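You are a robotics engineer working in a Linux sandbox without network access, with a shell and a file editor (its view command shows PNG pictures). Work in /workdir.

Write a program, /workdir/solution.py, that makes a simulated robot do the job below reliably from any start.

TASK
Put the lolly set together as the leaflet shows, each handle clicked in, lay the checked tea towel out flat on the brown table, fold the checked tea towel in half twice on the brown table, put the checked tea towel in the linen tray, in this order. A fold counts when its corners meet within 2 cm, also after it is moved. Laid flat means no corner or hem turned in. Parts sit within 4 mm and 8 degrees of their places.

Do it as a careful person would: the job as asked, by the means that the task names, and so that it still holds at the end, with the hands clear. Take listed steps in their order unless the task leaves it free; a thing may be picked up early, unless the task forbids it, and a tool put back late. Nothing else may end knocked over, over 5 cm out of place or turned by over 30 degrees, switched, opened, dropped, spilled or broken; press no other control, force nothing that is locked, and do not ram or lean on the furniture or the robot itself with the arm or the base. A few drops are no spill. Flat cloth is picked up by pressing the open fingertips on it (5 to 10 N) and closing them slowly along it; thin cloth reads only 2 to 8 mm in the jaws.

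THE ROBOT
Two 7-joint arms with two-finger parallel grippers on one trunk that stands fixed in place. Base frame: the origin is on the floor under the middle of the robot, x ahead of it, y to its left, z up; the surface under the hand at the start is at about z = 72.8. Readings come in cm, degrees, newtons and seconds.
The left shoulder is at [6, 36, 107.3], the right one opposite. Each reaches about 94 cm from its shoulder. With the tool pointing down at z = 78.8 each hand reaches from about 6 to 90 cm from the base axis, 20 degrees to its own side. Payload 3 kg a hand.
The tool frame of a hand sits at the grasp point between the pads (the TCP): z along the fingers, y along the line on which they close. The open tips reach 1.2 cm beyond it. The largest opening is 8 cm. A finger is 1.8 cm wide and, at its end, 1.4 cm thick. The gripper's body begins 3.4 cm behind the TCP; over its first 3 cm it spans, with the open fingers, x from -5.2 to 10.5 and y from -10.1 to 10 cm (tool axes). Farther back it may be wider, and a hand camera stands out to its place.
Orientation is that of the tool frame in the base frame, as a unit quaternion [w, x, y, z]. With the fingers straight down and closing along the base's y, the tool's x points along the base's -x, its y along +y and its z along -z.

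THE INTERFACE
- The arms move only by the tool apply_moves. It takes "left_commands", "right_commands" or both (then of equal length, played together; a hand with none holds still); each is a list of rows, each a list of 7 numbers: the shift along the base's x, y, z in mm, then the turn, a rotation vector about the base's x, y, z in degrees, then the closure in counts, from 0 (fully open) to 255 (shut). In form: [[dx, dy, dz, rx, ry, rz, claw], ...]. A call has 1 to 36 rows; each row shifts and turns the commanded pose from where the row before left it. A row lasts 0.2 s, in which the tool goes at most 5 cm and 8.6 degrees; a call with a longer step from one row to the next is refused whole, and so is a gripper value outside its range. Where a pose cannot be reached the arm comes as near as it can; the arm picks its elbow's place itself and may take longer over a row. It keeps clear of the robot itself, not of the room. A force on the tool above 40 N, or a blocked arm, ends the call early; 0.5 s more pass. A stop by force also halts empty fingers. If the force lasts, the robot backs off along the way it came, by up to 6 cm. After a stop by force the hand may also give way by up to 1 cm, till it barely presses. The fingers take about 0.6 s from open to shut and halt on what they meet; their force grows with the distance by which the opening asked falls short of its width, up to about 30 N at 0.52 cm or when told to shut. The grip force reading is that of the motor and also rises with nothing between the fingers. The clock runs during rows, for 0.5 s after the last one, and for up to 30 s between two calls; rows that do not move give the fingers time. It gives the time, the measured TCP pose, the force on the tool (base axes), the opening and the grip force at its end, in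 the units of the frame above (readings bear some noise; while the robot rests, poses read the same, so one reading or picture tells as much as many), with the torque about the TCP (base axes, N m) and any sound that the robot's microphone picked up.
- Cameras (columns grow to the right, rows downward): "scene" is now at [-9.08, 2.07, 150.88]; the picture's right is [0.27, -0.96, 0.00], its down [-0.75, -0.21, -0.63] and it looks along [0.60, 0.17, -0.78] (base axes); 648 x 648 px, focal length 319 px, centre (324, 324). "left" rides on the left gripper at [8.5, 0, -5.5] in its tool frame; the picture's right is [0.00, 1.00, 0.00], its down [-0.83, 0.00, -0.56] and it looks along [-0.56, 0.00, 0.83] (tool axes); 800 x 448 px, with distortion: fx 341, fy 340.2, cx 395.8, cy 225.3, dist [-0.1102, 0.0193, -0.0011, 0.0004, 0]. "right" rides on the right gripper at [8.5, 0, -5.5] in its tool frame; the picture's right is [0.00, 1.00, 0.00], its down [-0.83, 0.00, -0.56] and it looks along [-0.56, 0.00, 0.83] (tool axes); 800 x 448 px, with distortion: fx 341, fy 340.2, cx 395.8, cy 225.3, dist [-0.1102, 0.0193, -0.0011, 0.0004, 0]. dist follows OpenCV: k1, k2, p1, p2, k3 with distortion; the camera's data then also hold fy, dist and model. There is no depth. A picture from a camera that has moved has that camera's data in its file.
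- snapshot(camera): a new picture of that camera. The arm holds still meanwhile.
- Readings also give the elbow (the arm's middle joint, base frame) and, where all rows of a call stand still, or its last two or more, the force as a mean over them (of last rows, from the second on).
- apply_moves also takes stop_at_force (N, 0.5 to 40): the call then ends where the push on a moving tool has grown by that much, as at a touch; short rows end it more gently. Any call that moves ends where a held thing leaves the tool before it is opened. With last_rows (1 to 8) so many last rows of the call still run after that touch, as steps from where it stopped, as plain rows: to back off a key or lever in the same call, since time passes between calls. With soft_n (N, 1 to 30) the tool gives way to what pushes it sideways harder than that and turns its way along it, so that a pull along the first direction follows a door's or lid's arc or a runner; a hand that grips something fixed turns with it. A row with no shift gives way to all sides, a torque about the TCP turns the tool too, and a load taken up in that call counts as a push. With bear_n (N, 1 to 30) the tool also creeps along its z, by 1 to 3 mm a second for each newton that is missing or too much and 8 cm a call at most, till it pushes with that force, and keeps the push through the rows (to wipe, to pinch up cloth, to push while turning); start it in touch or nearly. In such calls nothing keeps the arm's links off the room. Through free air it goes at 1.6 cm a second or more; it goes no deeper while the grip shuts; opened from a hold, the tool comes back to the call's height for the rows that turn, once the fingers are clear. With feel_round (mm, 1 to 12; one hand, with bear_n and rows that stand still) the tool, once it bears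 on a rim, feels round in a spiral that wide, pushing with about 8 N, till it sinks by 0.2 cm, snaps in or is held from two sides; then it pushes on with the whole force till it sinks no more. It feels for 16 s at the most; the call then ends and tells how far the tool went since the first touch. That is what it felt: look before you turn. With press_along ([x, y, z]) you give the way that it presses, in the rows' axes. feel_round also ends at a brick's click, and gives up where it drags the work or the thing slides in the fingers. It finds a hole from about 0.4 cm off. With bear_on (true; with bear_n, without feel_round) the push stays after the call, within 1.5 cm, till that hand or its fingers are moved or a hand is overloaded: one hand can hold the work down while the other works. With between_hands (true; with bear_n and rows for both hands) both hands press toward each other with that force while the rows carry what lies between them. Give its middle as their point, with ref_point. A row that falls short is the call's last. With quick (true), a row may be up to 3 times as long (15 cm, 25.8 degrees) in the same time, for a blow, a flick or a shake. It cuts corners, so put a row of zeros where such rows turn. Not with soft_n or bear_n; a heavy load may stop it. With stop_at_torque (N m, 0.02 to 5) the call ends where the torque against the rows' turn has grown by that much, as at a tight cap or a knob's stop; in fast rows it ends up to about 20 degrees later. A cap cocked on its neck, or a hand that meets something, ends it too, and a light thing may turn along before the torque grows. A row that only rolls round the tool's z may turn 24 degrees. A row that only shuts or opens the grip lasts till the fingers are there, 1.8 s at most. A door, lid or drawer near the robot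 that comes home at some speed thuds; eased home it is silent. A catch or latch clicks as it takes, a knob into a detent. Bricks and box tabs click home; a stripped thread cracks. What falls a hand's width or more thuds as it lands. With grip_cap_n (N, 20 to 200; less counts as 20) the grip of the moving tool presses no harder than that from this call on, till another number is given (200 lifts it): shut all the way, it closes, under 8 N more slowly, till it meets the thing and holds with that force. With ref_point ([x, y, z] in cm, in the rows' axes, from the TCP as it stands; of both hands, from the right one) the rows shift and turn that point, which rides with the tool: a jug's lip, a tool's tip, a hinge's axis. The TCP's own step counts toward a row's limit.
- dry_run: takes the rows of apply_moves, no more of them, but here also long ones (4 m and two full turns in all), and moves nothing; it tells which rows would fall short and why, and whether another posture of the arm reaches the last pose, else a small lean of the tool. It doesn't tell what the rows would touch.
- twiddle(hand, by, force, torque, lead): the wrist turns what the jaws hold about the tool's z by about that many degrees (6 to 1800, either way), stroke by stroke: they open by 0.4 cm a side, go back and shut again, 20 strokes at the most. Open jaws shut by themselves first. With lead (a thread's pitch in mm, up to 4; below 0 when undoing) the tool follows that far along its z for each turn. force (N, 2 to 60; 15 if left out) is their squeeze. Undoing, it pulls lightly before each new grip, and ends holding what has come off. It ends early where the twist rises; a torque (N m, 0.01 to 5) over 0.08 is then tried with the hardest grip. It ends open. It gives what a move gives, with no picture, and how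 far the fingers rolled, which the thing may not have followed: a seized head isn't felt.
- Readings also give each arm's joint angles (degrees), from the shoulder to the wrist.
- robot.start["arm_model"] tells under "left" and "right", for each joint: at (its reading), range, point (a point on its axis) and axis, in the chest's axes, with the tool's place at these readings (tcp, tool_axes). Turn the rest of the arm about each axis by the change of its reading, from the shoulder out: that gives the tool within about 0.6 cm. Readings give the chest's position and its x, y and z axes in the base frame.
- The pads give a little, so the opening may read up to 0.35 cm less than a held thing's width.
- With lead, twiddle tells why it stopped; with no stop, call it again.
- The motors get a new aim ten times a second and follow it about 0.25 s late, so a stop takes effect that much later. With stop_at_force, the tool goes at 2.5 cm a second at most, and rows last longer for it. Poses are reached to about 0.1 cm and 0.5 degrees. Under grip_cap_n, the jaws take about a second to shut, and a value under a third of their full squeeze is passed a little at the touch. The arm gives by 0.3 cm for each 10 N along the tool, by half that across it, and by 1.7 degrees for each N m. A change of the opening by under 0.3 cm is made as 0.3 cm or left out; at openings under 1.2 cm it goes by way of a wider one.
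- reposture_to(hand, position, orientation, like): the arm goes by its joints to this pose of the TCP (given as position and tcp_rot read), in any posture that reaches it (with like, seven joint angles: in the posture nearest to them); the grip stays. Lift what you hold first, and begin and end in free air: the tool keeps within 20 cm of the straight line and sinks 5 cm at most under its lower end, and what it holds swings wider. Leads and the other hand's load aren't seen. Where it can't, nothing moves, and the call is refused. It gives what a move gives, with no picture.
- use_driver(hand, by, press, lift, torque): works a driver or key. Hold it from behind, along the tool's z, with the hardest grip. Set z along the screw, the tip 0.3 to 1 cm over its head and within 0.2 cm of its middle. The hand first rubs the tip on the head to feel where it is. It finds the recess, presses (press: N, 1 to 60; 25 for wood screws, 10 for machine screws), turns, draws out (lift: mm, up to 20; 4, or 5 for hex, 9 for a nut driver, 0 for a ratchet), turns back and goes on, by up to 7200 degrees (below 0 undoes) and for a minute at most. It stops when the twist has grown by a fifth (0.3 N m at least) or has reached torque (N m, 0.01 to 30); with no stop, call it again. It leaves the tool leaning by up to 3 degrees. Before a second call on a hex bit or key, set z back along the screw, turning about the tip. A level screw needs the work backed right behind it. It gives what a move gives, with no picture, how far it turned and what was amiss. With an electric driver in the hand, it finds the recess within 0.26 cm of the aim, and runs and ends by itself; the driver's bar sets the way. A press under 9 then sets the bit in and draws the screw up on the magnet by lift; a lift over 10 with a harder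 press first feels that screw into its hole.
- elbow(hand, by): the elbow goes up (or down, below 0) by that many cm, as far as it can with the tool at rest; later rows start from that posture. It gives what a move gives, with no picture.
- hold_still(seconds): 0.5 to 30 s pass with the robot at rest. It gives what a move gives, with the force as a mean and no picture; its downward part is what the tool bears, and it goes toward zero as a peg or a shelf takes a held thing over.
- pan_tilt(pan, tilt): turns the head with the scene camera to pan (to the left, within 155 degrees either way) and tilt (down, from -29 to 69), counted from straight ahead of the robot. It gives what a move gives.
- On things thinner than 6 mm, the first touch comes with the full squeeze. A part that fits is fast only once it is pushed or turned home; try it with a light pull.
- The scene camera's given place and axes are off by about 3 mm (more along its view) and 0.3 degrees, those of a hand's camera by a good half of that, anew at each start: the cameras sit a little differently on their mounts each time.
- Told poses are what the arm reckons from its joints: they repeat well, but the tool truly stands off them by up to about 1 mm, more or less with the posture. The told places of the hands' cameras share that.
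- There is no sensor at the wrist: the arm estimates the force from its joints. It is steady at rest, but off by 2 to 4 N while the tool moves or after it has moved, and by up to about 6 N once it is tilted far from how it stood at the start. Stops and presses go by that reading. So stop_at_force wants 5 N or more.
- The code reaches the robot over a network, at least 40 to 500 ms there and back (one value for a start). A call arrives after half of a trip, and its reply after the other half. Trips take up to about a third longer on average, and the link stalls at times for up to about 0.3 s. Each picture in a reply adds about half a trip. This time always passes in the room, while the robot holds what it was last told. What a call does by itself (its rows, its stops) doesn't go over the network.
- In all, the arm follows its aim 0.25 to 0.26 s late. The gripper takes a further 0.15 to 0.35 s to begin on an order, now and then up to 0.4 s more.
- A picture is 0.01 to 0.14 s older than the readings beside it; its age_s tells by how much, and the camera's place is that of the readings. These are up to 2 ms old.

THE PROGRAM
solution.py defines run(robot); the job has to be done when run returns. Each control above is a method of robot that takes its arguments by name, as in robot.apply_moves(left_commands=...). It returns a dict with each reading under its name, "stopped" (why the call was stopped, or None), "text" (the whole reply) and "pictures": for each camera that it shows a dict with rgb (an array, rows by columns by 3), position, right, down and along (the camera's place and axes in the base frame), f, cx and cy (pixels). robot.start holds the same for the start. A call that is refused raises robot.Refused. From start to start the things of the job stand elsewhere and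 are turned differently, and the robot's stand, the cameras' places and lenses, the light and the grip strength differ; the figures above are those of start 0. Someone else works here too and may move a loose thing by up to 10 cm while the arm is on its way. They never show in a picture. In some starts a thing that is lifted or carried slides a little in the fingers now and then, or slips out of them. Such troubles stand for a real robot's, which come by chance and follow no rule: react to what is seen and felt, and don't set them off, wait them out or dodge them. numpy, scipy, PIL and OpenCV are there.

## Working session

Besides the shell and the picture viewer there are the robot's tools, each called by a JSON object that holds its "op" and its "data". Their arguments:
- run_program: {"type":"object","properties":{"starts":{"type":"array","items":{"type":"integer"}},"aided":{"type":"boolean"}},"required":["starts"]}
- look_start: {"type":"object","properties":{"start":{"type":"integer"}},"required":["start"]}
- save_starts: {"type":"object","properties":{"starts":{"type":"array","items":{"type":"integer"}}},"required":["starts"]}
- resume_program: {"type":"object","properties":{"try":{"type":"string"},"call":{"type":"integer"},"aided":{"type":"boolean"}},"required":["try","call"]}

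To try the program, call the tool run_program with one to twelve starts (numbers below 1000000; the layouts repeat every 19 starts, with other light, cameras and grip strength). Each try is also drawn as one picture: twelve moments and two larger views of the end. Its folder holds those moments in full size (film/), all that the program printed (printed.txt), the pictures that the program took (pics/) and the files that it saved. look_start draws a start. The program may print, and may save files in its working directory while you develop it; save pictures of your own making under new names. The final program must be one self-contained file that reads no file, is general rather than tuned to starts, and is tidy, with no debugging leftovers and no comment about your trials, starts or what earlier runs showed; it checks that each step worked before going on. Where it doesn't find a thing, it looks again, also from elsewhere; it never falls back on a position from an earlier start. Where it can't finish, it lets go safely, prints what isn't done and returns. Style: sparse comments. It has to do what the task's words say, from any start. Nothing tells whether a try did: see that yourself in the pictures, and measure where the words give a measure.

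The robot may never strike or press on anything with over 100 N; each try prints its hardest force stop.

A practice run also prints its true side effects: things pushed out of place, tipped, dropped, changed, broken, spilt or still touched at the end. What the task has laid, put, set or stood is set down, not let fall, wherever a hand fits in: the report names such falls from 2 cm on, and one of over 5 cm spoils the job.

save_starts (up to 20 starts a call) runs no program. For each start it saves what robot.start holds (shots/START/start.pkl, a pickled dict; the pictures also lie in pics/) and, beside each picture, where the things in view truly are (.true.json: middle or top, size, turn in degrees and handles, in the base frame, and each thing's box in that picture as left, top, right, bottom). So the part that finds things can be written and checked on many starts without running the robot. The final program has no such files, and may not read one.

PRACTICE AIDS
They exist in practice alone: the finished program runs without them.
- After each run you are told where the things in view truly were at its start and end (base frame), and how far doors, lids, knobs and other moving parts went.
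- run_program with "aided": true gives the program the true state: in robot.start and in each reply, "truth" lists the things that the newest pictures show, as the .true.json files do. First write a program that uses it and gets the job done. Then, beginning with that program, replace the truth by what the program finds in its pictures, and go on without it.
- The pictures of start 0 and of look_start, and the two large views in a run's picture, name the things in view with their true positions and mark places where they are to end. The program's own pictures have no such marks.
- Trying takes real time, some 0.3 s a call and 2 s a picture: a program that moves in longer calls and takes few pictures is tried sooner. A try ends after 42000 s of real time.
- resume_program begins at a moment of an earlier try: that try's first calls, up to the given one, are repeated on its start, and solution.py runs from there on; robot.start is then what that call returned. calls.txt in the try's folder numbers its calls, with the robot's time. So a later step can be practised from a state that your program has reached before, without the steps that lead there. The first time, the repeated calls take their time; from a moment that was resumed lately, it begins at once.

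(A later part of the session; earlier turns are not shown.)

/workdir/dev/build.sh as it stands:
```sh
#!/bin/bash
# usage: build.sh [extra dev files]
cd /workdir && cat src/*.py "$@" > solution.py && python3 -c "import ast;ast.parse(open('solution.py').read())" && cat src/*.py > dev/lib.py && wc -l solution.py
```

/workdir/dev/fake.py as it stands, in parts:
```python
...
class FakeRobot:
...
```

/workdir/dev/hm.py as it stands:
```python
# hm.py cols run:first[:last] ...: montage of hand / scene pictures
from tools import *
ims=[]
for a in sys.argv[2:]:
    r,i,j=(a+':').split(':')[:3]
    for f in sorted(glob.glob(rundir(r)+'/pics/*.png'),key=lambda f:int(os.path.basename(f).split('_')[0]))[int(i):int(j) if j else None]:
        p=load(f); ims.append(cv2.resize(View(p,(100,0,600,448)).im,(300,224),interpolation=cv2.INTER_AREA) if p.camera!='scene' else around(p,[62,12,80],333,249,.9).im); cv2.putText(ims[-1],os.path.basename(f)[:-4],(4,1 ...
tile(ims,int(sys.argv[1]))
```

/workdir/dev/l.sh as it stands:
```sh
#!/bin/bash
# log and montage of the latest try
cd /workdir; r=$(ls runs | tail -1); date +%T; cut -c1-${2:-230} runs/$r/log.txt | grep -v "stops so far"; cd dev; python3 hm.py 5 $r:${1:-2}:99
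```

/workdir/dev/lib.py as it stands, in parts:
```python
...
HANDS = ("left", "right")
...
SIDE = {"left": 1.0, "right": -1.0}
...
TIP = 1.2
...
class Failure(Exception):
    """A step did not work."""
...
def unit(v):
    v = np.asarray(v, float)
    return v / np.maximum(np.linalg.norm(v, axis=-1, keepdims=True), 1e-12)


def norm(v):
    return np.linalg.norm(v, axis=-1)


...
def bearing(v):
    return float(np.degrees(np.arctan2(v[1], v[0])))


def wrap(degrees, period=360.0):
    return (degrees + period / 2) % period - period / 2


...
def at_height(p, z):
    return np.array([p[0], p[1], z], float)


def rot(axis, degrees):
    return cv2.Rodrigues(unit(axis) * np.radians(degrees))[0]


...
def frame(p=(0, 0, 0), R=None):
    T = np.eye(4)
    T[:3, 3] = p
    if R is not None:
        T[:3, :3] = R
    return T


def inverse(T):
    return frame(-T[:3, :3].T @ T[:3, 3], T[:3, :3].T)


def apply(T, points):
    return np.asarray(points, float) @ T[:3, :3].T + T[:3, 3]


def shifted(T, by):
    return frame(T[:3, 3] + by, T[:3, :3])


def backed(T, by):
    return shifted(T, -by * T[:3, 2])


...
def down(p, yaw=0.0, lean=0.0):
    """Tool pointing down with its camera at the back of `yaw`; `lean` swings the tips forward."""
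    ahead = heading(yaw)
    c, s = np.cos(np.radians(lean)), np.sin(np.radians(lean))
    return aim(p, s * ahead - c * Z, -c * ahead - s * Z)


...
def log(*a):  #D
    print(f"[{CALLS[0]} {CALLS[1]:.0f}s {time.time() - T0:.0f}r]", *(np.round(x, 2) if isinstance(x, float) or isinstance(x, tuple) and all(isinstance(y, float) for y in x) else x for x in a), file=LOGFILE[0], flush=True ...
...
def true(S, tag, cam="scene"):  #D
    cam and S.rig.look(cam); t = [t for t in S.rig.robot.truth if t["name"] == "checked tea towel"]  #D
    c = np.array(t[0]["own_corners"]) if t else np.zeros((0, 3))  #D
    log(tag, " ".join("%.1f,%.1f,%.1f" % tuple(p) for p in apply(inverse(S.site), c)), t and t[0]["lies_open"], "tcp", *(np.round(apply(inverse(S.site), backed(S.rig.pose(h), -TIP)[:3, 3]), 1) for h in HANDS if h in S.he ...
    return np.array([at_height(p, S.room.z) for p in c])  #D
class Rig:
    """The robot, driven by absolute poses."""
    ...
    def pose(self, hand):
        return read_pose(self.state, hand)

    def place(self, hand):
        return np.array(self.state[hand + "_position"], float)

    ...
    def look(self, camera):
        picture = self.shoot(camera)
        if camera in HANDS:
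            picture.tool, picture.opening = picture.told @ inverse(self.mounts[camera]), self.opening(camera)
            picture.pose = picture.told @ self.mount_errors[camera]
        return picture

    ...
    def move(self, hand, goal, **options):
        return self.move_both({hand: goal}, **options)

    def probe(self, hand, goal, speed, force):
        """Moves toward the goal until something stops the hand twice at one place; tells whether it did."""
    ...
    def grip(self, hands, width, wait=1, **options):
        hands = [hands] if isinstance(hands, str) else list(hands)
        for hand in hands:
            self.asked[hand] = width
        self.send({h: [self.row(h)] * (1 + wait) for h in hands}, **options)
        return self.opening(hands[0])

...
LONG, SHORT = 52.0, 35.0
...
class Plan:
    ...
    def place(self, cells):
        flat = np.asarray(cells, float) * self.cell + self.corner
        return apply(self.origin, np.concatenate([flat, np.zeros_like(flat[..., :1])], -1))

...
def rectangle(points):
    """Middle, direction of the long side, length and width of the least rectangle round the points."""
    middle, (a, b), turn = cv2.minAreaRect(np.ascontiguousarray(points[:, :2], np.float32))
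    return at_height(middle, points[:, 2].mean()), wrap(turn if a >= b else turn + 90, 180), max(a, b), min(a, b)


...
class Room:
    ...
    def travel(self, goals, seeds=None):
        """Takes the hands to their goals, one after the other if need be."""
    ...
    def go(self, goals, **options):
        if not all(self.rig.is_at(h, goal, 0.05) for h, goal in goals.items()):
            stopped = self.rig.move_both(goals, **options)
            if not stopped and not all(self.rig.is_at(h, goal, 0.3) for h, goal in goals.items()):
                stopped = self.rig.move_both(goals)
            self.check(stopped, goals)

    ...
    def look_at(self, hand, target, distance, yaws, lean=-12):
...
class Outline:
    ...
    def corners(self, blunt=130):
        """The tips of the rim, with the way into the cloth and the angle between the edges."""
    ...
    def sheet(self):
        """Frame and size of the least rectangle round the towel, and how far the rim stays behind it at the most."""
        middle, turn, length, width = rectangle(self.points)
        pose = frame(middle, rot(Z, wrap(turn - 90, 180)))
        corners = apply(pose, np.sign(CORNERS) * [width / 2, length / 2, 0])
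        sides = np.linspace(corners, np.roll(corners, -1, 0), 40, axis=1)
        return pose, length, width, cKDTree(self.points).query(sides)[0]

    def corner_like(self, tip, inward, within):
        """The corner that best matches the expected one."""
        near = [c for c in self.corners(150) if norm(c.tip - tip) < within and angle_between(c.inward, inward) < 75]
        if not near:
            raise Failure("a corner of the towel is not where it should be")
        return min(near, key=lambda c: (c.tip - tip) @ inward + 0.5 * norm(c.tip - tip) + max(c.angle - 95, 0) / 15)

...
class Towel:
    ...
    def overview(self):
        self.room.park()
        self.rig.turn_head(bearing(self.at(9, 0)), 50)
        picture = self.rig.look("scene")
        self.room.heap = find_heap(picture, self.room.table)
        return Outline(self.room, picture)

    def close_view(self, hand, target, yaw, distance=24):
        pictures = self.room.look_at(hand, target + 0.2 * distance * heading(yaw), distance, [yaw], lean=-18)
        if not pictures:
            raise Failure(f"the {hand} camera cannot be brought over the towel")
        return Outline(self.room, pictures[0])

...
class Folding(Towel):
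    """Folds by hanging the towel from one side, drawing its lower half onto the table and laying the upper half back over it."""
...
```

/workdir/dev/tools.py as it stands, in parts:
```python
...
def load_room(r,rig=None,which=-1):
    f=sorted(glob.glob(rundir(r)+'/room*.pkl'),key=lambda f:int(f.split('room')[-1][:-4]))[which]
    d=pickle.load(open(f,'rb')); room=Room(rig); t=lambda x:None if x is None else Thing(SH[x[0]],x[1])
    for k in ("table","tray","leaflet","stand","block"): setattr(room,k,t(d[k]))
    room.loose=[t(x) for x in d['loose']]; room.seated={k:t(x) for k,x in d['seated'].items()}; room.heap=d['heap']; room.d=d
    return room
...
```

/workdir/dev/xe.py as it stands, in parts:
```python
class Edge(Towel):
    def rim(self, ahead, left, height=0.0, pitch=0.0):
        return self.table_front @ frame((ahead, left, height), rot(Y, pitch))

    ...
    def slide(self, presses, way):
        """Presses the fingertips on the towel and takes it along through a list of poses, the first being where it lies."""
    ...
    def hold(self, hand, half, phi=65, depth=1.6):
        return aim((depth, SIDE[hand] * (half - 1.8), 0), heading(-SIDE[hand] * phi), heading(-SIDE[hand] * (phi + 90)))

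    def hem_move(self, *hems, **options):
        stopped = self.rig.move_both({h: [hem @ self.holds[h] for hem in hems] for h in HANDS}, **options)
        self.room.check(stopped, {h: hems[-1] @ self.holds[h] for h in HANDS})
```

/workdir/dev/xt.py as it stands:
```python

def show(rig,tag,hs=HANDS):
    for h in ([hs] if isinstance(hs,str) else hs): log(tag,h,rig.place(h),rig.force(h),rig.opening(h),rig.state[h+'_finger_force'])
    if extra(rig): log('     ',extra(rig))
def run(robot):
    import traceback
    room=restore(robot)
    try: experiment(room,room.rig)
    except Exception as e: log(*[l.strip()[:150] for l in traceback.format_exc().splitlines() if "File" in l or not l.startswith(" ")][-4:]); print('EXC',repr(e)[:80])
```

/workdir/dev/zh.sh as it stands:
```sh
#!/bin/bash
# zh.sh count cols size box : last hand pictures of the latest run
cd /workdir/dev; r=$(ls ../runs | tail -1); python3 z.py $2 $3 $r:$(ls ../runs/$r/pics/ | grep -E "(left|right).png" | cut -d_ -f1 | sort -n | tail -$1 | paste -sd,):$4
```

{"op": "resume_program", "data": {"try": "035_start13", "call": 403, "aided": true}}

```text
start 13: the program ran to its end; ended at 912 s after 22 calls; force stops 1, the hardest at 40 N; side effects: none; picture: runs/052_start13/film.png
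truly, at the start (base frame, cm): lolly stand middle [63.2, -24.7, 75.1], turned -84.0 degrees; filling funnel middle [46.2, -9.8, 75.7], turned -95.0 degrees; lolly mould middle [55.9, -9.8, 76.6], turned -90.0 degrees; lolly mould middle [51.9, -18.6, 76.6], turned -96.0 degrees; lolly mould middle [50.9, -37.4, 76.6], turned -78.0 degrees; lolly handle middle [54.1, 0.1, 74.6], turned 65.0 degrees; lolly handle middle [62.6, -42.0, 74.6], turned 114.0 degrees; lolly handle middle [68.7, -7.9, 74.6], turned 146.0 degrees; checked tea towel middle [65.1, 17.1, 75.1], its own corners [[56.9, 12.7, 73.1], [64.3, 4.2, 74.3], [75.3, 28.1, 73.1], [60.7, 28.8, 73.2]], 25% lying open; brown table top [74.2, 15.3, 73.0], turned -84.0 degrees; tray top [60.6, 60.0, 73.6], turned -95.0 degrees; drying block middle [75.0, -23.3, 74.5], turned -84.0 degrees; lolly set leaflet middle [95.6, -16.6, 86.2], turned -72.0 degrees
truly, at the end (base frame, cm): lolly stand middle [62.9, -34.7, 75.1], turned -84.0 degrees; filling funnel middle [66.6, -34.2, 77.3], turned -95.0 degrees; lolly mould middle [62.0, -40.4, 77.4], turned -84.0 degrees; lolly mould middle [60.6, -29.2, 77.4], turned -84.0 degrees; lolly mould middle [61.3, -34.8, 77.4], turned -84.0 degrees; lolly handle middle [60.6, -29.2, 80.3], turned 96.0 degrees; lolly handle middle [62.0, -40.4, 80.3], turned 96.0 degrees; lolly handle middle [61.3, -34.8, 80.3], turned 96.0 degrees; checked tea towel middle [54.5, 12.5, 73.0], its own corners [[68.8, 40.4, 73.1], [34.2, 35.6, 72.2], [40.2, -14.9, 71.8], [75.1, -10.9, 73.3]], 98% lying open; brown table top [74.2, 15.3, 73.0], turned -84.0 degrees; tray top [60.6, 60.0, 73.6], turned -95.0 degrees; linen tray middle [60.6, 60.0, 74.7], turned -95.0 degrees; drying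 block middle [74.9, -23.9, 74.5], turned -84.0 degrees
EXC Failure('a move was stopped: stopped in row 10 (left hand): the force on the too
```

```bash
cd /workdir && dev/l.sh
```

```text
06:05:30
[5 878s 4r] start 37.6,23.7,-0.0 3.0,22.8,-0.0 1.6,-27.5,-0.0 37.2,-27.9,0.3 0.99 tcp
[7 881s 6r] [ 2.98 22.49  0.  ]
[9 885s 9r] [  1.71 -27.23   0.  ]
[9 885s 9r] 24.87 -2.37
[13 894s 17r] press left [ 0.04 -0.02  0.01] [ 2.9 -0.7  1.4]
[16 900s 28r] press right [-0.    0.04  0.12] [-0.6  0.2  2.3]
[19 904s 35r] slid 31.4,24.5,-0.0 -3.5,23.3,-0.9 -2.8,-27.5,-1.3 32.3,-27.2,0.2 0.98 tcp
[21 910s 38r]   elbow right [ 0.47 11.93  2.3 ] [-0.07  5.5   0.57] [0.07 0.33]
[22 912s 39r] File "solution.py", line 2365, in experiment File "solution.py", line 1134, in go File "solution.py", line 1138, in check <run_path>.Failure: a move was stopped: stopped in row 10 (left hand): the force on the tool p
```

View /workdir/dev/a.png

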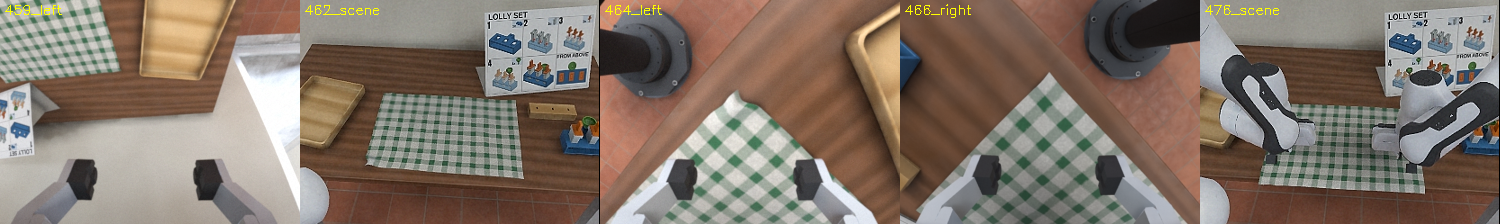

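```bash
cd /workdir && ls runs/052_start13 runs/052_start13/film; tail -3 runs/052_start13/calls.txt | cut -c1-600; cd dev; python3 -c "
from fake import *
rig=Rig(FakeRobot(13)); room=load_room('030_start13',rig); print(room.table.pose[:3,3],bearing(room.table.pose[:3,0]))"
```

```text
runs/052_start13:
calls.txt
film
film.png
log.txt
pics
printed.txt
room0.pkl
solution.py

runs/052_start13/film:
00_875s.png
01_875s.png
02_875s.png
03_875s.png
04_875s.png
05_875s.png
06_878s.png
07_878s.png
08_904s.png
09_904s.png
10_912s.png
11_912s.png
423 908.1 s apply_moves
424 909.6 s elbow
425 912.1 s apply_moves
[40.14 12.77 73.14] 6.000000000000001
```

View /workdir/runs/052_start13/film.png

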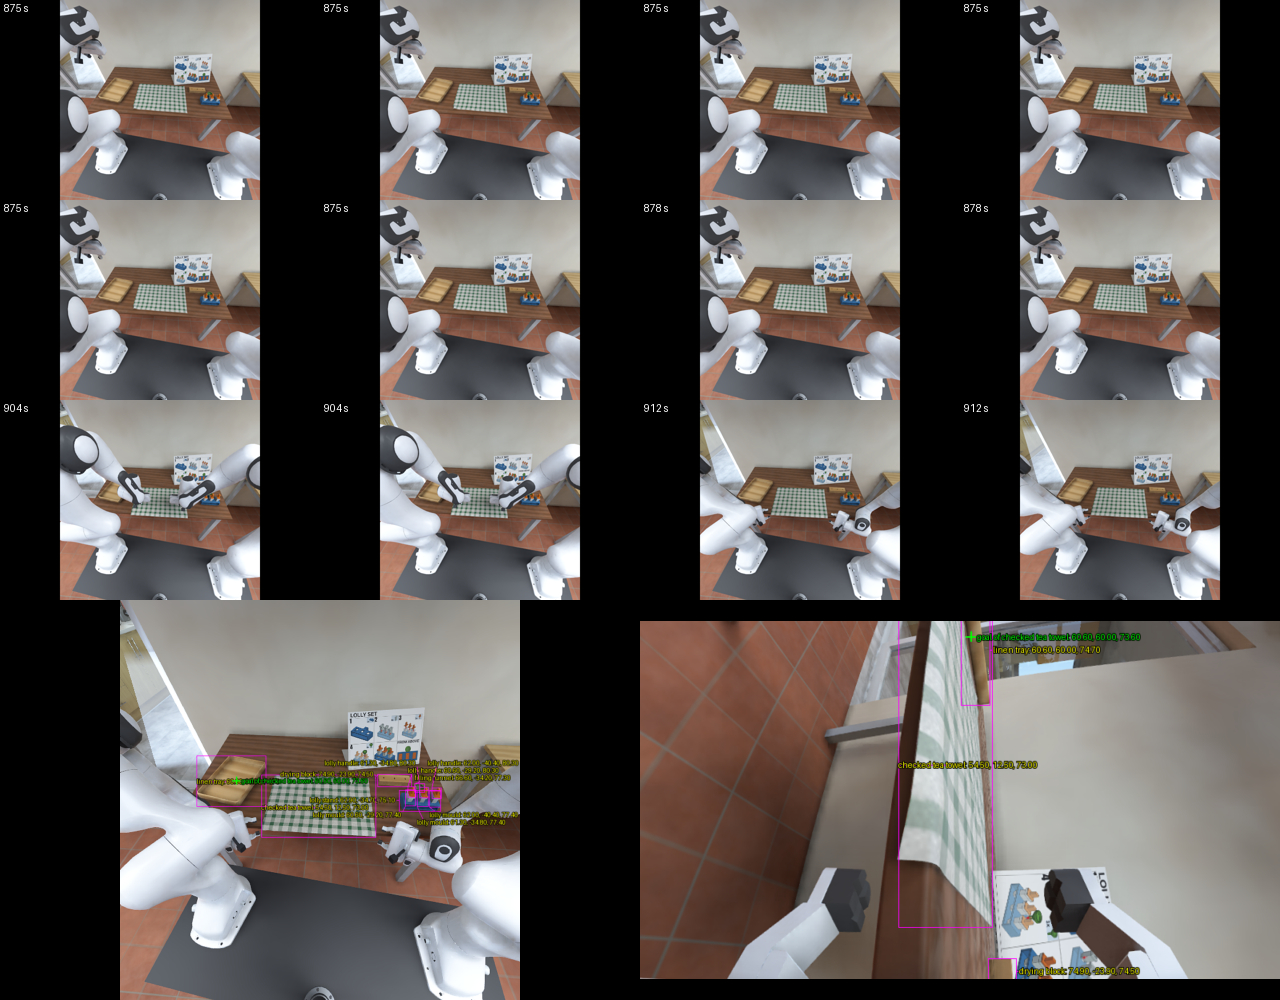

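```bash
cd /workdir/dev && cat >> xe.py <<'E'

    def feel_rim(self, left):
        room, rig = self.room, self.rig
        tools = {h: self.rim(-4, left + 26 * SIDE[h]) @ down((0, 0, -0.2)) for h in HANDS}
        rig.asked.update(left=1.5, right=1.5)
        room.travel({h: shifted(tool, 8 * Z) for h, tool in tools.items()})
        room.go(tools, speed=1.5)
        ahead = self.rim(0, 0)[:3, 0]
        for hand, tool in tools.items():
            if not rig.probe(hand, shifted(tool, 6 * ahead), 0.25, 6):
                raise Failure("rim")
        spots = [at_height(rig.place(h), room.z) + 0.8 * ahead for h in HANDS]
        log("rim", apply(inverse(room.table.pose), spots))
        room.go(tools)
        room.go({h: shifted(tool, 8 * Z) for h, tool in tools.items()})
        R = rot(Z, bearing(spots[0] - spots[1]) - 90)
        room.table.pose = frame(spots[0] + R[:, 1] * ((room.table.pose[:3, 3] - spots[0]) @ R[:, 1]), R)
        log("table", room.table.pose[:3, 3], bearing(R[:, 0]))
E
cat > x10.py <<'E'
def experiment(room,rig):
    S=Edge(room); o=S.overview(); S.feel_rim(-3); S.site=room.table.pose; true(S,'start',None)
    m,turn,l,w=rectangle(o.points); sheet=frame(at_height(m,room.z),rot(Z,wrap(turn-90,180)))
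    tips={}
    for h in HANDS:
        tip,inward=apply(sheet,[-SHORT/2,SIDE[h]*LONG/2,0]),sheet[:3,:3]@unit([1,-SIDE[h],0])
        tips[h]=S.close_view(h,tip,bearing(inward)).corner_like(tip,inward,5).tip
        log(apply(inverse(S.site),tips[h]))
    hem=frame((tips['left']+tips['right'])/2,rot(Z,bearing(tips['left']-tips['right'])-90)); half=norm(tips['left']-tips['right'])/2+0.4
    left=apply(inverse(S.site),hem[:3,3])[1]; log(half,left)
    for h in HANDS: rig.asked[h]=2.0
    S.slide({h:hem@down((7,SIDE[h]*18,TIP),0) for h in HANDS},[hem,S.rim(-3.6,left)])
    true(S,'slid')
    S.holds={h:S.hold(h,half,55) for h in HANDS}
    def g(h,z):
        T=S.rim(-3.6,left,z,5)@S.holds[h]
        return frame(T[:3,3],rot(S.rim(0,0)[:3,0],15*SIDE[h])@T[:3,:3])
    for h in HANDS: rig.asked[h]=7.0
    room.travel({h:backed(g(h,13),5) for h in HANDS})
    room.go({h:backed(g(h,0),5) for h in HANDS},speed=1.5)
    true(S,'before','left'); rig.look('right')
    room.go({h:g(h,0) for h in HANDS},speed=1.0)
    true(S,'in','left'); rig.look('right')
    for w in (4,2,0): rig.grip(HANDS,w)
    show(rig,'shut'); S.held={h:0 for h in HANDS}; true(S,'shut','left'); rig.look('right'); rig.look('scene')
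    S.hem_move(S.rim(-4,left,12,50),S.rim(0,left,SHORT+2,90),speed=2.0,smooth=4)
    show(rig,'up'); true(S,'up'); rig.look('left')
E
./build.sh /tmp/ctx.py dev/xt.py dev/xe.py dev/x10.py
```

```text
2393 solution.py
```

{"op": "resume_program", "data": {"try": "035_start13", "call": 403, "aided": true}}

```text
start 13: the program ran to its end; ended at 878 s after 5 calls; force stops 0; side effects: none; picture: runs/053_start13/film.png
truly, at the start (base frame, cm): lolly stand middle [63.2, -24.7, 75.1], turned -84.0 degrees; filling funnel middle [46.2, -9.8, 75.7], turned -95.0 degrees; lolly mould middle [55.9, -9.8, 76.6], turned -90.0 degrees; lolly mould middle [51.9, -18.6, 76.6], turned -96.0 degrees; lolly mould middle [50.9, -37.4, 76.6], turned -78.0 degrees; lolly handle middle [54.1, 0.1, 74.6], turned 65.0 degrees; lolly handle middle [62.6, -42.0, 74.6], turned 114.0 degrees; lolly handle middle [68.7, -7.9, 74.6], turned 146.0 degrees; checked tea towel middle [65.1, 17.1, 75.1], its own corners [[56.9, 12.7, 73.1], [64.3, 4.2, 74.3], [75.3, 28.1, 73.1], [60.7, 28.8, 73.2]], 25% lying open; brown table top [74.2, 15.3, 73.0], turned -84.0 degrees; tray top [60.6, 60.0, 73.6], turned -95.0 degrees; drying block middle [75.0, -23.3, 74.5], turned -84.0 degrees; lolly set leaflet middle [95.6, -16.6, 86.2], turned -72.0 degrees
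truly, at the end (base frame, cm): lolly stand middle [62.9, -34.7, 75.1], turned -84.0 degrees; filling funnel middle [66.6, -34.2, 77.3], turned -95.0 degrees; lolly mould middle [62.0, -40.4, 77.4], turned -84.0 degrees; lolly mould middle [60.6, -29.2, 77.4], turned -84.0 degrees; lolly mould middle [61.3, -34.8, 77.4], turned -84.0 degrees; lolly handle middle [60.6, -29.2, 80.3], turned 96.0 degrees; lolly handle middle [62.0, -40.4, 80.3], turned 96.0 degrees; lolly handle middle [61.3, -34.8, 80.3], turned 96.0 degrees; checked tea towel middle [60.1, 12.8, 73.1], its own corners [[75.0, 40.3, 73.1], [40.7, 35.7, 73.1], [44.6, -14.4, 73.1], [80.0, -11.1, 73.4]], 99% lying open; brown table top [74.2, 15.3, 73.0], turned -84.0 degrees; tray top [60.6, 60.0, 73.6], turned -95.0 degrees
EXC Failure("a goal is out of the left arm's reach")
```

```bash
cd /workdir && dev/l.sh 6
```

```text
06:06:44
[5 878s 4r] File "solution.py", line 2368, in experiment File "solution.py", line 2354, in feel_rim File "solution.py", line 1103, in travel <run_path>.Failure: a goal is out of the left arm's reachTraceback (most recent call last):
  File "/workdir/dev/hm.py", line 8, in <module>
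    tile(ims,int(sys.argv[1]))
    ~~~~^^^^^^^^^^^^^^^^^^^^^^
  File "/workdir/dev/tools.py", line 31, in tile
    h=max(i.shape[0] for i in ims); w=max(i.shape[1] for i in ims)
ValueError: max() iterable argument is empty
```

View /workdir/dev/a.png

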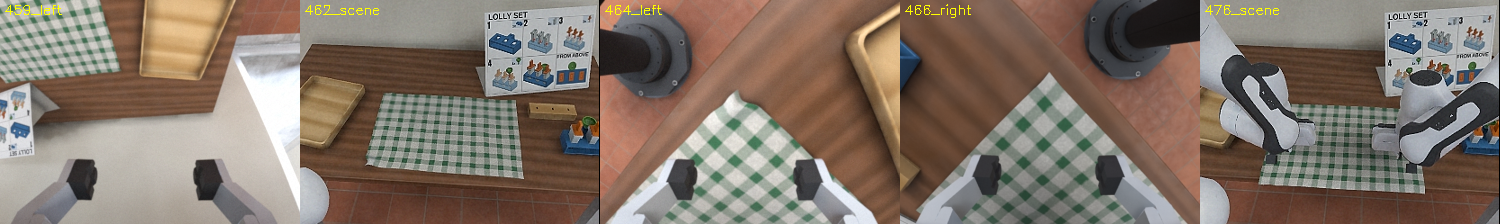

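```bash
cd /workdir/dev && sed -i 's/left + 26 \* SIDE/left + 13 * SIDE/' xe.py && sed -i 's/S.feel_rim(-3)/S.feel_rim(-room.table.pose[1,3])/' x10.py && ./build.sh /tmp/ctx.py dev/xt.py dev/xe.py dev/x10.py
```

```text
2393 solution.py
```

{"op": "resume_program", "data": {"try": "035_start13", "call": 403, "aided": true}}

```text
start 13: the program ran to its end; ended at 918 s after 27 calls; force stops 0; side effects: none; picture: runs/054_start13/film.png
truly, at the start (base frame, cm): lolly stand middle [63.2, -24.7, 75.1], turned -84.0 degrees; filling funnel middle [46.2, -9.8, 75.7], turned -95.0 degrees; lolly mould middle [55.9, -9.8, 76.6], turned -90.0 degrees; lolly mould middle [51.9, -18.6, 76.6], turned -96.0 degrees; lolly mould middle [50.9, -37.4, 76.6], turned -78.0 degrees; lolly handle middle [54.1, 0.1, 74.6], turned 65.0 degrees; lolly handle middle [62.6, -42.0, 74.6], turned 114.0 degrees; lolly handle middle [68.7, -7.9, 74.6], turned 146.0 degrees; checked tea towel middle [65.1, 17.1, 75.1], its own corners [[56.9, 12.7, 73.1], [64.3, 4.2, 74.3], [75.3, 28.1, 73.1], [60.7, 28.8, 73.2]], 25% lying open; brown table top [74.2, 15.3, 73.0], turned -84.0 degrees; tray top [60.6, 60.0, 73.6], turned -95.0 degrees; drying block middle [75.0, -23.3, 74.5], turned -84.0 degrees; lolly set leaflet middle [95.6, -16.6, 86.2], turned -72.0 degrees
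truly, at the end (base frame, cm): lolly stand middle [62.9, -34.7, 75.1], turned -84.0 degrees; lolly mould middle [62.0, -40.4, 77.4], turned -84.0 degrees; lolly mould middle [60.6, -29.2, 77.4], turned -84.0 degrees; lolly mould middle [61.3, -34.8, 77.4], turned -84.0 degrees; lolly handle middle [60.6, -29.2, 80.3], turned 96.0 degrees; lolly handle middle [62.0, -40.4, 80.3], turned 96.0 degrees; lolly handle middle [61.3, -34.8, 80.3], turned 96.0 degrees; checked tea towel middle [52.7, 12.4, 72.8], its own corners [[66.7, 40.4, 73.1], [34.9, 35.4, 69.7], [41.0, -15.0, 69.8], [73.2, -10.9, 73.3]], 92% lying open; brown table top [74.2, 15.3, 73.0], turned -84.0 degrees; tray top [60.6, 60.0, 73.6], turned -95.0 degrees; drying block middle [74.9, -23.9, 74.5], turned -84.0 degrees; linen tray middle [60.6, 60.0, 74.7], turned -95.0 degrees
EXC Failure("a goal is out of the left arm's reach")
```

```bash
cd /workdir && dev/l.sh 6
```

```text
06:08:14
[11 892s 11r] rim [[ -1.94   0.24   0.  ]
 [ -1.74 -25.72   0.  ]]
[13 894s 13r] table [38.21 12.55 73.14] 6.44
[13 894s 13r] start 39.7,23.5,-0.0 5.1,22.7,-0.0 3.3,-27.5,-0.0 38.9,-28.2,0.3 0.99 tcp
[15 896s 15r] [ 4.99 22.5   0.  ]
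[17 899s 17r] [  3.38 -27.25   0.  ]
[17 899s 17r] 25.29 -2.38
[21 908s 24r] press left [0.05 0.03 0.02] [ 2.  -0.2  1.5]
[24 913s 36r] press right [0.07 0.04 0.12] [-0.4 -0.9  2. ]
[27 918s 47r] slid 31.4,24.5,-0.0 -0.7,23.1,-3.4 -0.3,-27.7,-3.3 32.1,-27.2,0.2 0.92 tcp
[27 918s 47r] File "solution.py", line 2320, in run File "solution.py", line 2385, in experiment File "solution.py", line 1103, in travel <run_path>.Failure: a goal is out of the left arm's reach
```

View /workdir/dev/a.png

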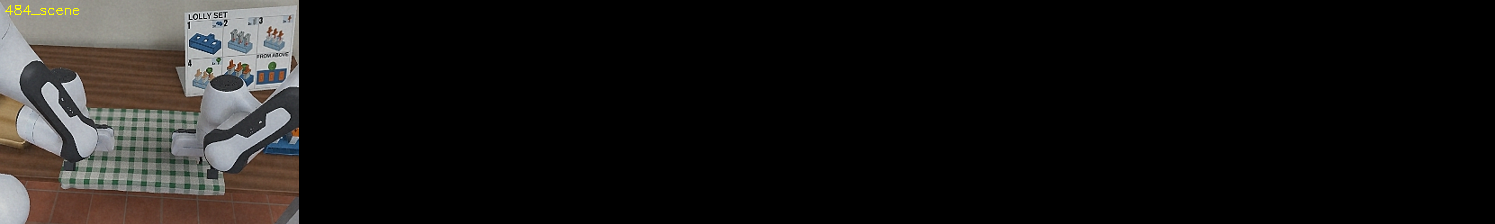

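```bash
cd /workdir && for r in 042 043 045; do echo == $r; grep -E "pinch|corner|down|released|patted|below|far|rim" runs/${r}_start13/log.txt | cut -c1-210; done; ls runs/042_start13/pics/*.png | tail -9 | xargs -n1 basename | paste -s; cat dev/z.py
```

```text
== 042
[8 883s 71r] corner [ 44.63 -14.08  73.14] 47 angle 93 expected [ 45.07 -14.06  73.14] | true 75.0,40.3,73.1 40.7,35.7,73.1 44.6,-14.4,73.1 80.0,-11.1,73.4 0.99
[14 902s 113r] pinch left [ 45.72 -12.9   73.14] 6.4 touch -0.12 lean 0 0.26 7.8
[18 912s 139r] corner [ 65.46 -10.03  73.14] 111 angle 95 expected [68.04 -8.94 73.14] | true 75.4,39.6,73.1 40.7,35.7,73.1 35.5,0.2,79.3 65.6,-10.2,73.3 0.79
[24 930s 183r] pinch right [64.98 -8.5  73.14] 6.6 touch -0.01 lean 0 0.18 26.0
[27 943s 220r] rim -24.0,-17.1,-2.1 -25.7,16.5,-0.1 -24.0,15.0,46.4 -23.2,-17.9,46.1 0.11 tcp [-23.5  14.4  46.1] [-23.5 -18.   46. ]
[29 950s 241r] far -12.5,-17.4,0.1 -10.7,17.1,2.0 20.6,15.0,22.7 21.5,-17.8,22.6 0.7 tcp [21.2 14.4 22.3] [ 21.4 -17.9  22.6]
[31 956s 259r] below left [-10.47  16.82   0.  ] 119.04
[32 956s 260r] below right [-12.31 -17.3    0.  ] 99.04
[35 960s 272r] down -13.5,-17.4,0.1 -11.1,17.5,1.5 -10.1,16.4,1.3 -11.3,-16.1,0.9 0.51 tcp [-9.6 15.9  0.9] [-11.5 -16.3   0.9]
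[38 964s 278r] released -13.5,-17.4,-0.0 -10.8,17.6,1.8 -9.4,18.1,0.9 -12.7,-15.8,0.3 0.51 tcp
[39 964s 279r] released -13.5,-17.4,-0.0 -10.8,17.6,1.8 -9.4,18.1,0.9 -12.7,-15.8,0.3 0.51 tcp
== 043
[26 988s 254r]       stops so far: 1, the hardest at 40 N | stopped in row 3 (left hand): the force on the tool changed by as much as was asked; the commanded pose now lies on the row's line, as far along as th
[28 990s 257r] patted -13.5,-17.4,-0.0 -11.1,17.9,0.8 -9.5,18.0,0.7 -12.8,-15.8,0.3 0.51 tcp [-9.6 15.9  4.8] [-11.5 -16.4   4.9]
[31 996s 271r]       stops so far: 1, the hardest at 40 N | stopped in row 4 (right hand): the force on the tool changed by as much as was asked; the commanded pose now lies on the row's line, as far along as t
[33 997s 274r] patted -13.6,-17.3,0.1 -11.1,17.9,0.8 -9.5,18.0,0.7 -13.5,-15.8,0.3 0.51 tcp [-9.6 15.9  4.8] [-11.6 -16.3   4.8]
== 045
[9 1010s 83r] corner [48.2  -6.79 73.14] 49 angle 95 expected [48.27 -5.75 73.14] | true 48.1,-6.8,73.2 46.9,28.5,73.9 48.5,28.7,73.8 48.1,-5.3,73.4 0.51
[15 1028s 118r] pinch left [49.26 -5.59 73.14] 6.8 touch -0.15 lean 0 0.29 9.6
[19 1037s 143r] corner [59.43 -4.77 73.14] 103 angle 99 expected [63.45 -2.48 73.14] | true 40.0,5.6,80.1 47.0,29.0,73.9 48.7,29.5,73.7 40.9,6.0,79.8 0.4
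[25 1054s 190r] pinch right [59.06 -3.22 73.14] 6.8 touch -0.03 lean 12 0.26 25.9
[28 1066s 231r] rim -24.1,10.4,30.1 -22.2,10.2,-2.6 -23.5,8.2,-1.9 -23.3,9.7,29.8 0.1 tcp [-23.6   9.9  29. ] [-23.5 -13.5  29. ]
[30 1071s 249r] far 9.6,10.3,16.3 -12.9,10.0,-0.0 -11.4,8.9,-0.0 10.3,9.7,16.0 0.35 tcp [10.   9.9 15.1] [  9.8 -13.4  15.2]
[33 1075s 266r] below [([-12.72,  10.08]), ([ -9.19, -14.06])] -5.9,10.5,6.8 -12.9,10.0,-0.0 -11.4,8.9,-0.0 -5.1,9.8,6.5 0.27 tcp [-5.5 10.   5.6] [ -5.5 -13.5   5.5]
[36 1079s 282r] below [([-12.95,   9.66]), ([ -8.57, -14.48])] -10.1,9.2,3.3 -13.1,9.7,-0.0 -11.5,8.8,-0.0 -9.4,8.6,2.9 0.27 tcp [-9.7  8.8  2.1] [ -5.  -13.8   2.1]
[38 1081s 291r] down -12.9,8.5,2.1 -14.2,9.3,-0.0 -12.6,8.3,-0.0 -12.1,7.8,1.8 0.26 tcp [-12.5   8.1   0.9] [ -6.9 -14.1   1. ]
[41 1089s 311r] released -13.4,7.9,1.5 -14.2,9.3,-0.0 -12.6,8.3,-0.0 -12.0,7.9,1.2 0.27 tcp
[47 1098s 326r] patted -13.8,7.6,0.8 -14.3,9.4,-0.0 -12.6,8.4,-0.0 -12.0,7.8,1.0 0.27 tcp
[52 1107s 342r] patted -13.9,7.7,0.7 -14.4,9.3,-0.0 -12.6,8.4,-0.0 -12.1,7.8,0.7 0.27 tcp
485_scene.png	487_left.png	488_right.png	489_scene.png	491_scene.png	494_left.png	495_right.png	498_scene.png	499_scene.png
# z.py cols size run:n[,n..][:x,y,w,h] ...   crops of pictures
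from tools import *
ims=[]; W=int(sys.argv[2])
for a in sys.argv[3:]:
    r,ns,b=(a+':').split(':')[:3]
    for n in ns.split(','):
        p=load(glob.glob(rundir(r+'*')+f'/pics/{int(n):03d}_*.png')[0])
        if b or p.camera!='scene':
            box=[int(v) for v in b.split(',')] if b else (200,100,400,320); im=View(p,box,W/box[2]).im
        else: im=around(p,[58,12,73],220,176,W/220).im
        cv2.putText(im,n,(4,14),0,.45,(0,255,255)); ims.append(im)
tile(ims,int(sys.argv[1]))
```

```bash
cd /workdir && ls runs/043_start13/pics/*.png | xargs -n1 basename | paste -s; cut -c1-150 runs/043_start13/log.txt | head -24; dev/zh.sh 8 4 400 220,140,360,300
```

```text
494_scene.png	495_scene.png	496_left.png	498_scene.png	500_left.png	501_right.png	503_left.png	504_right.png	506_left.png	507_right.png	509_left.png	510_right.png	512_left.png	513_right.png	515_left.png	516_right.png	522_left.png	527_right.png
[4 962s 192r] held -13.5,-17.4,0.1 -11.1,17.5,1.5 -10.1,16.4,1.3 -11.3,-16.1,0.9 0.51 tcp [-9.6 15.9  0.9] [-11.5 -16.3   0.9]
[6 964s 197r] w 0.73 -13.5,-17.4,0.1 -11.1,17.6,1.5 -10.2,16.2,1.4 -11.2,-16.1,0.8 0.51 tcp [-9.6 15.9  0.9] [-11.5 -16.3   0.9]
[9 971s 218r] w 1.33 -13.5,-17.4,0.1 -11.1,17.6,1.5 -9.9,16.7,1.3 -11.5,-16.0,0.5 0.51 tcp [-9.6 15.9  0.9] [-11.5 -16.3   0.9]
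[12 973s 225r] w 2.03 -13.5,-17.4,-0.0 -11.1,17.6,1.5 -9.6,17.2,1.2 -12.1,-15.8,0.3 0.51 tcp [-9.6 15.9  0.9] [-11.5 -16.3   0.9]
[15 976s 232r] w 3.02 -13.5,-17.4,-0.0 -10.9,17.8,1.4 -9.5,17.6,0.7 -12.8,-15.8,0.3 0.51 tcp [-9.6 15.9  0.9] [-11.5 -16.3   0.9]
[18 978s 237r] w 4.52 -13.5,-17.4,-0.0 -10.9,17.8,1.4 -9.4,17.8,0.8 -12.8,-15.8,0.3 0.51 tcp [-9.6 15.9  0.9] [-11.5 -16.3   0.9]
[21 980s 239r] up -13.5,-17.4,-0.0 -10.9,17.8,1.4 -9.4,17.8,0.8 -12.8,-15.8,0.3 0.51 tcp [-9.5 15.9  4.9] [-11.5 -16.4   4.9]
[26 988s 254r] pat left [48.74 26.63 74.53] [ 3.1 -1.1  2.8] 1.33 0.1
[26 988s 254r]       stops so far: 1, the hardest at 40 N | stopped in row 3 (left hand): the force on the tool changed by as much as was asked; the c
[28 990s 257r] patted -13.5,-17.4,-0.0 -11.1,17.9,0.8 -9.5,18.0,0.7 -12.8,-15.8,0.3 0.51 tcp [-9.6 15.9  4.8] [-11.5 -16.4   4.9]
[31 996s 271r] pat right [50.18 -5.59 74.57] [-1.9  0.5  1.5] 1.27 0.1
[31 996s 271r]       stops so far: 1, the hardest at 40 N | stopped in row 4 (right hand): the force on the tool changed by as much as was asked; the 
[33 997s 274r] patted -13.6,-17.3,0.1 -11.1,17.9,0.8 -9.5,18.0,0.7 -13.5,-15.8,0.3 0.51 tcp [-9.6 15.9  4.8] [-11.6 -16.3   4.8]
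```

View /workdir/dev/a.png

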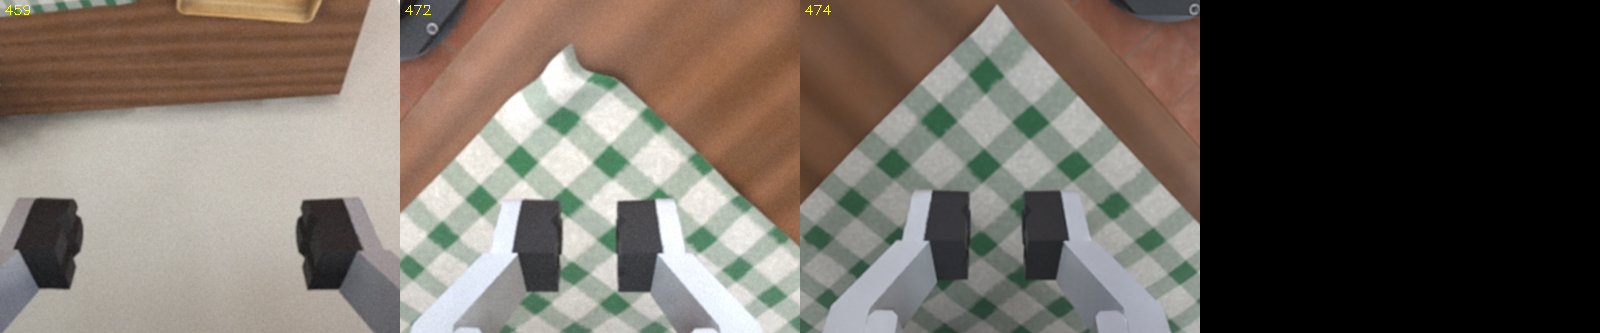

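```bash
cd /workdir/dev && python3 z.py 4 400 043:496,506,515,522,501,507,516,527:200,100,400,348
```

```text
(no output)
```

View /workdir/dev/a.png

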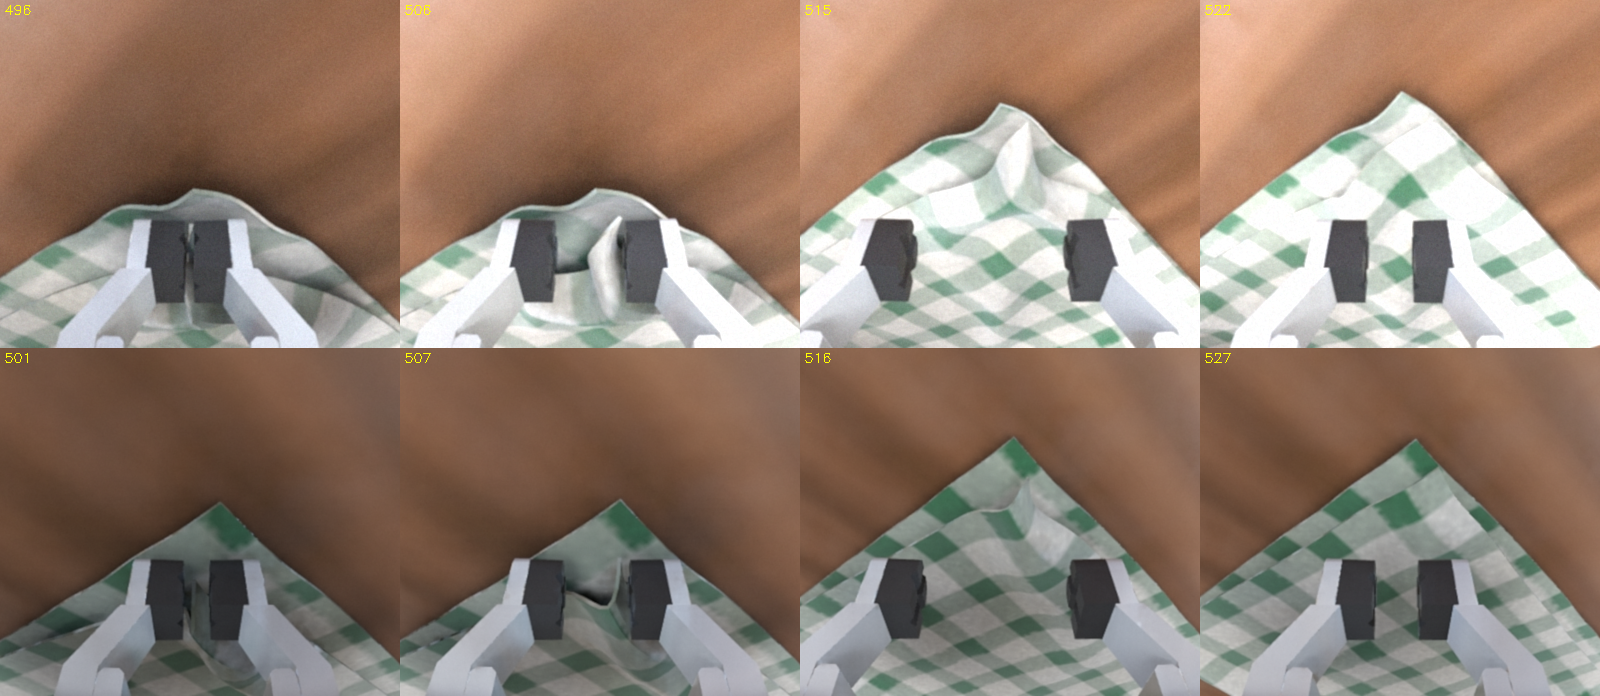

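```bash
cd /workdir/dev && cat > x10.py <<'E'
def side_view(S,h,p,yaw):
    S.room.look_at(h,p,16,[yaw],lean=-30)
def experiment(room,rig):
    S=Folding(room); o=S.overview(); c=true(S,'start',None)
    cs=[k for k in o.corners(120) if apply(inverse(S.site),k.tip)[0]>0]; cs.sort(key=lambda k:k.tip[1]); a,b=cs[0].tip,cs[-1].tip
    log(apply(inverse(S.site),[a,b])); u=unit(b-a); n=np.cross(u,Z); h='right'
    side_view(S,h,a,bearing(-u))
    for s in (4,13,22,31):
        rig.asked[h]=3.2; T=down(a+s*u-1.2*n+TIP*Z,bearing(n))
        room.travel({h:shifted(T,4*Z)}); rig.move(h,shifted(T,1.2*Z),speed=.5,settle=0); rig.probe(h,shifted(T,-.4*Z),.2,7); z=rig.place(h)[2]-T[2,3]
        rig.move(h,shifted(T,4*Z),speed=1.5); true(S,f'pressed {z:.2f}',h)
    side_view(S,h,a,bearing(-u)); o=S.overview()
    log(apply(inverse(S.site),[k.tip for k in o.corners(120)])[:,:2].ravel())
E
./build.sh /tmp/ctx.py dev/xt.py dev/x10.py
```

```text
2334 solution.py
```

{"op": "resume_program", "data": {"try": "043_start13", "call": 471, "aided": true}}

```text
start 13: the program ran to its end; ended at 1030 s after 20 calls; force stops 0; side effects: none; picture: runs/055_start13/film.png
truly, at the start (base frame, cm): lolly stand middle [63.2, -24.7, 75.1], turned -84.0 degrees; filling funnel middle [46.2, -9.8, 75.7], turned -95.0 degrees; lolly mould middle [55.9, -9.8, 76.6], turned -90.0 degrees; lolly mould middle [51.9, -18.6, 76.6], turned -96.0 degrees; lolly mould middle [50.9, -37.4, 76.6], turned -78.0 degrees; lolly handle middle [54.1, 0.1, 74.6], turned 65.0 degrees; lolly handle middle [62.6, -42.0, 74.6], turned 114.0 degrees; lolly handle middle [68.7, -7.9, 74.6], turned 146.0 degrees; checked tea towel middle [65.1, 17.1, 75.1], its own corners [[56.9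, 12.7, 73.1], [64.3, 4.2, 74.3], [75.3, 28.1, 73.1], [60.7, 28.8, 73.2]], 25% lying open; brown table top [74.2, 15.3, 73.0], turned -84.0 degrees; tray top [60.6, 60.0, 73.6], turned -95.0 degrees; drying block middle [75.0, -23.3, 74.5], turned -84.0 degrees; lolly set leaflet middle [95.6, -16.6, 86.2], turned -72.0 degrees
truly, at the end (base frame, cm): checked tea towel middle [60.3, 11.6, 73.2], its own corners [[48.1, -6.8, 73.2], [46.9, 28.5, 73.9], [48.5, 28.7, 73.8], [48.1, -5.3, 73.4]], 51% lying open; brown table top [74.2, 15.3, 73.0], turned -84.0 degrees; tray top [60.6, 60.0, 73.6], turned -95.0 degrees; drying block middle [74.9, -23.9, 74.5], turned -84.0 degrees; lolly set leaflet middle [95.6, -16.6, 86.2], turned -72.0 degrees
EXC Failure("a goal is out of the right arm's reach")
```

```bash
cd /workdir && dev/l.sh; dev/zh.sh 6 3 520 100,40,600,400
```

```text
06:11:03
[6 1005s 6r] start -13.6,-17.3,0.1 -11.1,17.9,0.8 -9.5,18.0,0.7 -13.5,-15.8,0.3 0.51 tcp
[6 1005s 6r] [[ 11.29 -18.33   0.  ]
 [ 15.2   17.21   0.  ]]
[14 1021s 27r] pressed 0.27 -13.6,-17.3,0.1 -11.1,17.9,0.8 -9.5,18.0,0.7 -13.5,-15.8,0.3 0.51 tcp
[20 1030s 44r] pressed 0.24 -13.6,-17.3,0.1 -11.1,17.9,0.8 -9.5,18.0,0.7 -13.5,-15.8,0.3 0.51 tcp
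[20 1030s 44r] File "solution.py", line 2320, in run File "solution.py", line 2331, in experiment File "solution.py", line 1103, in travel <run_path>.Failure: a goal is out of the right arm's reach
```

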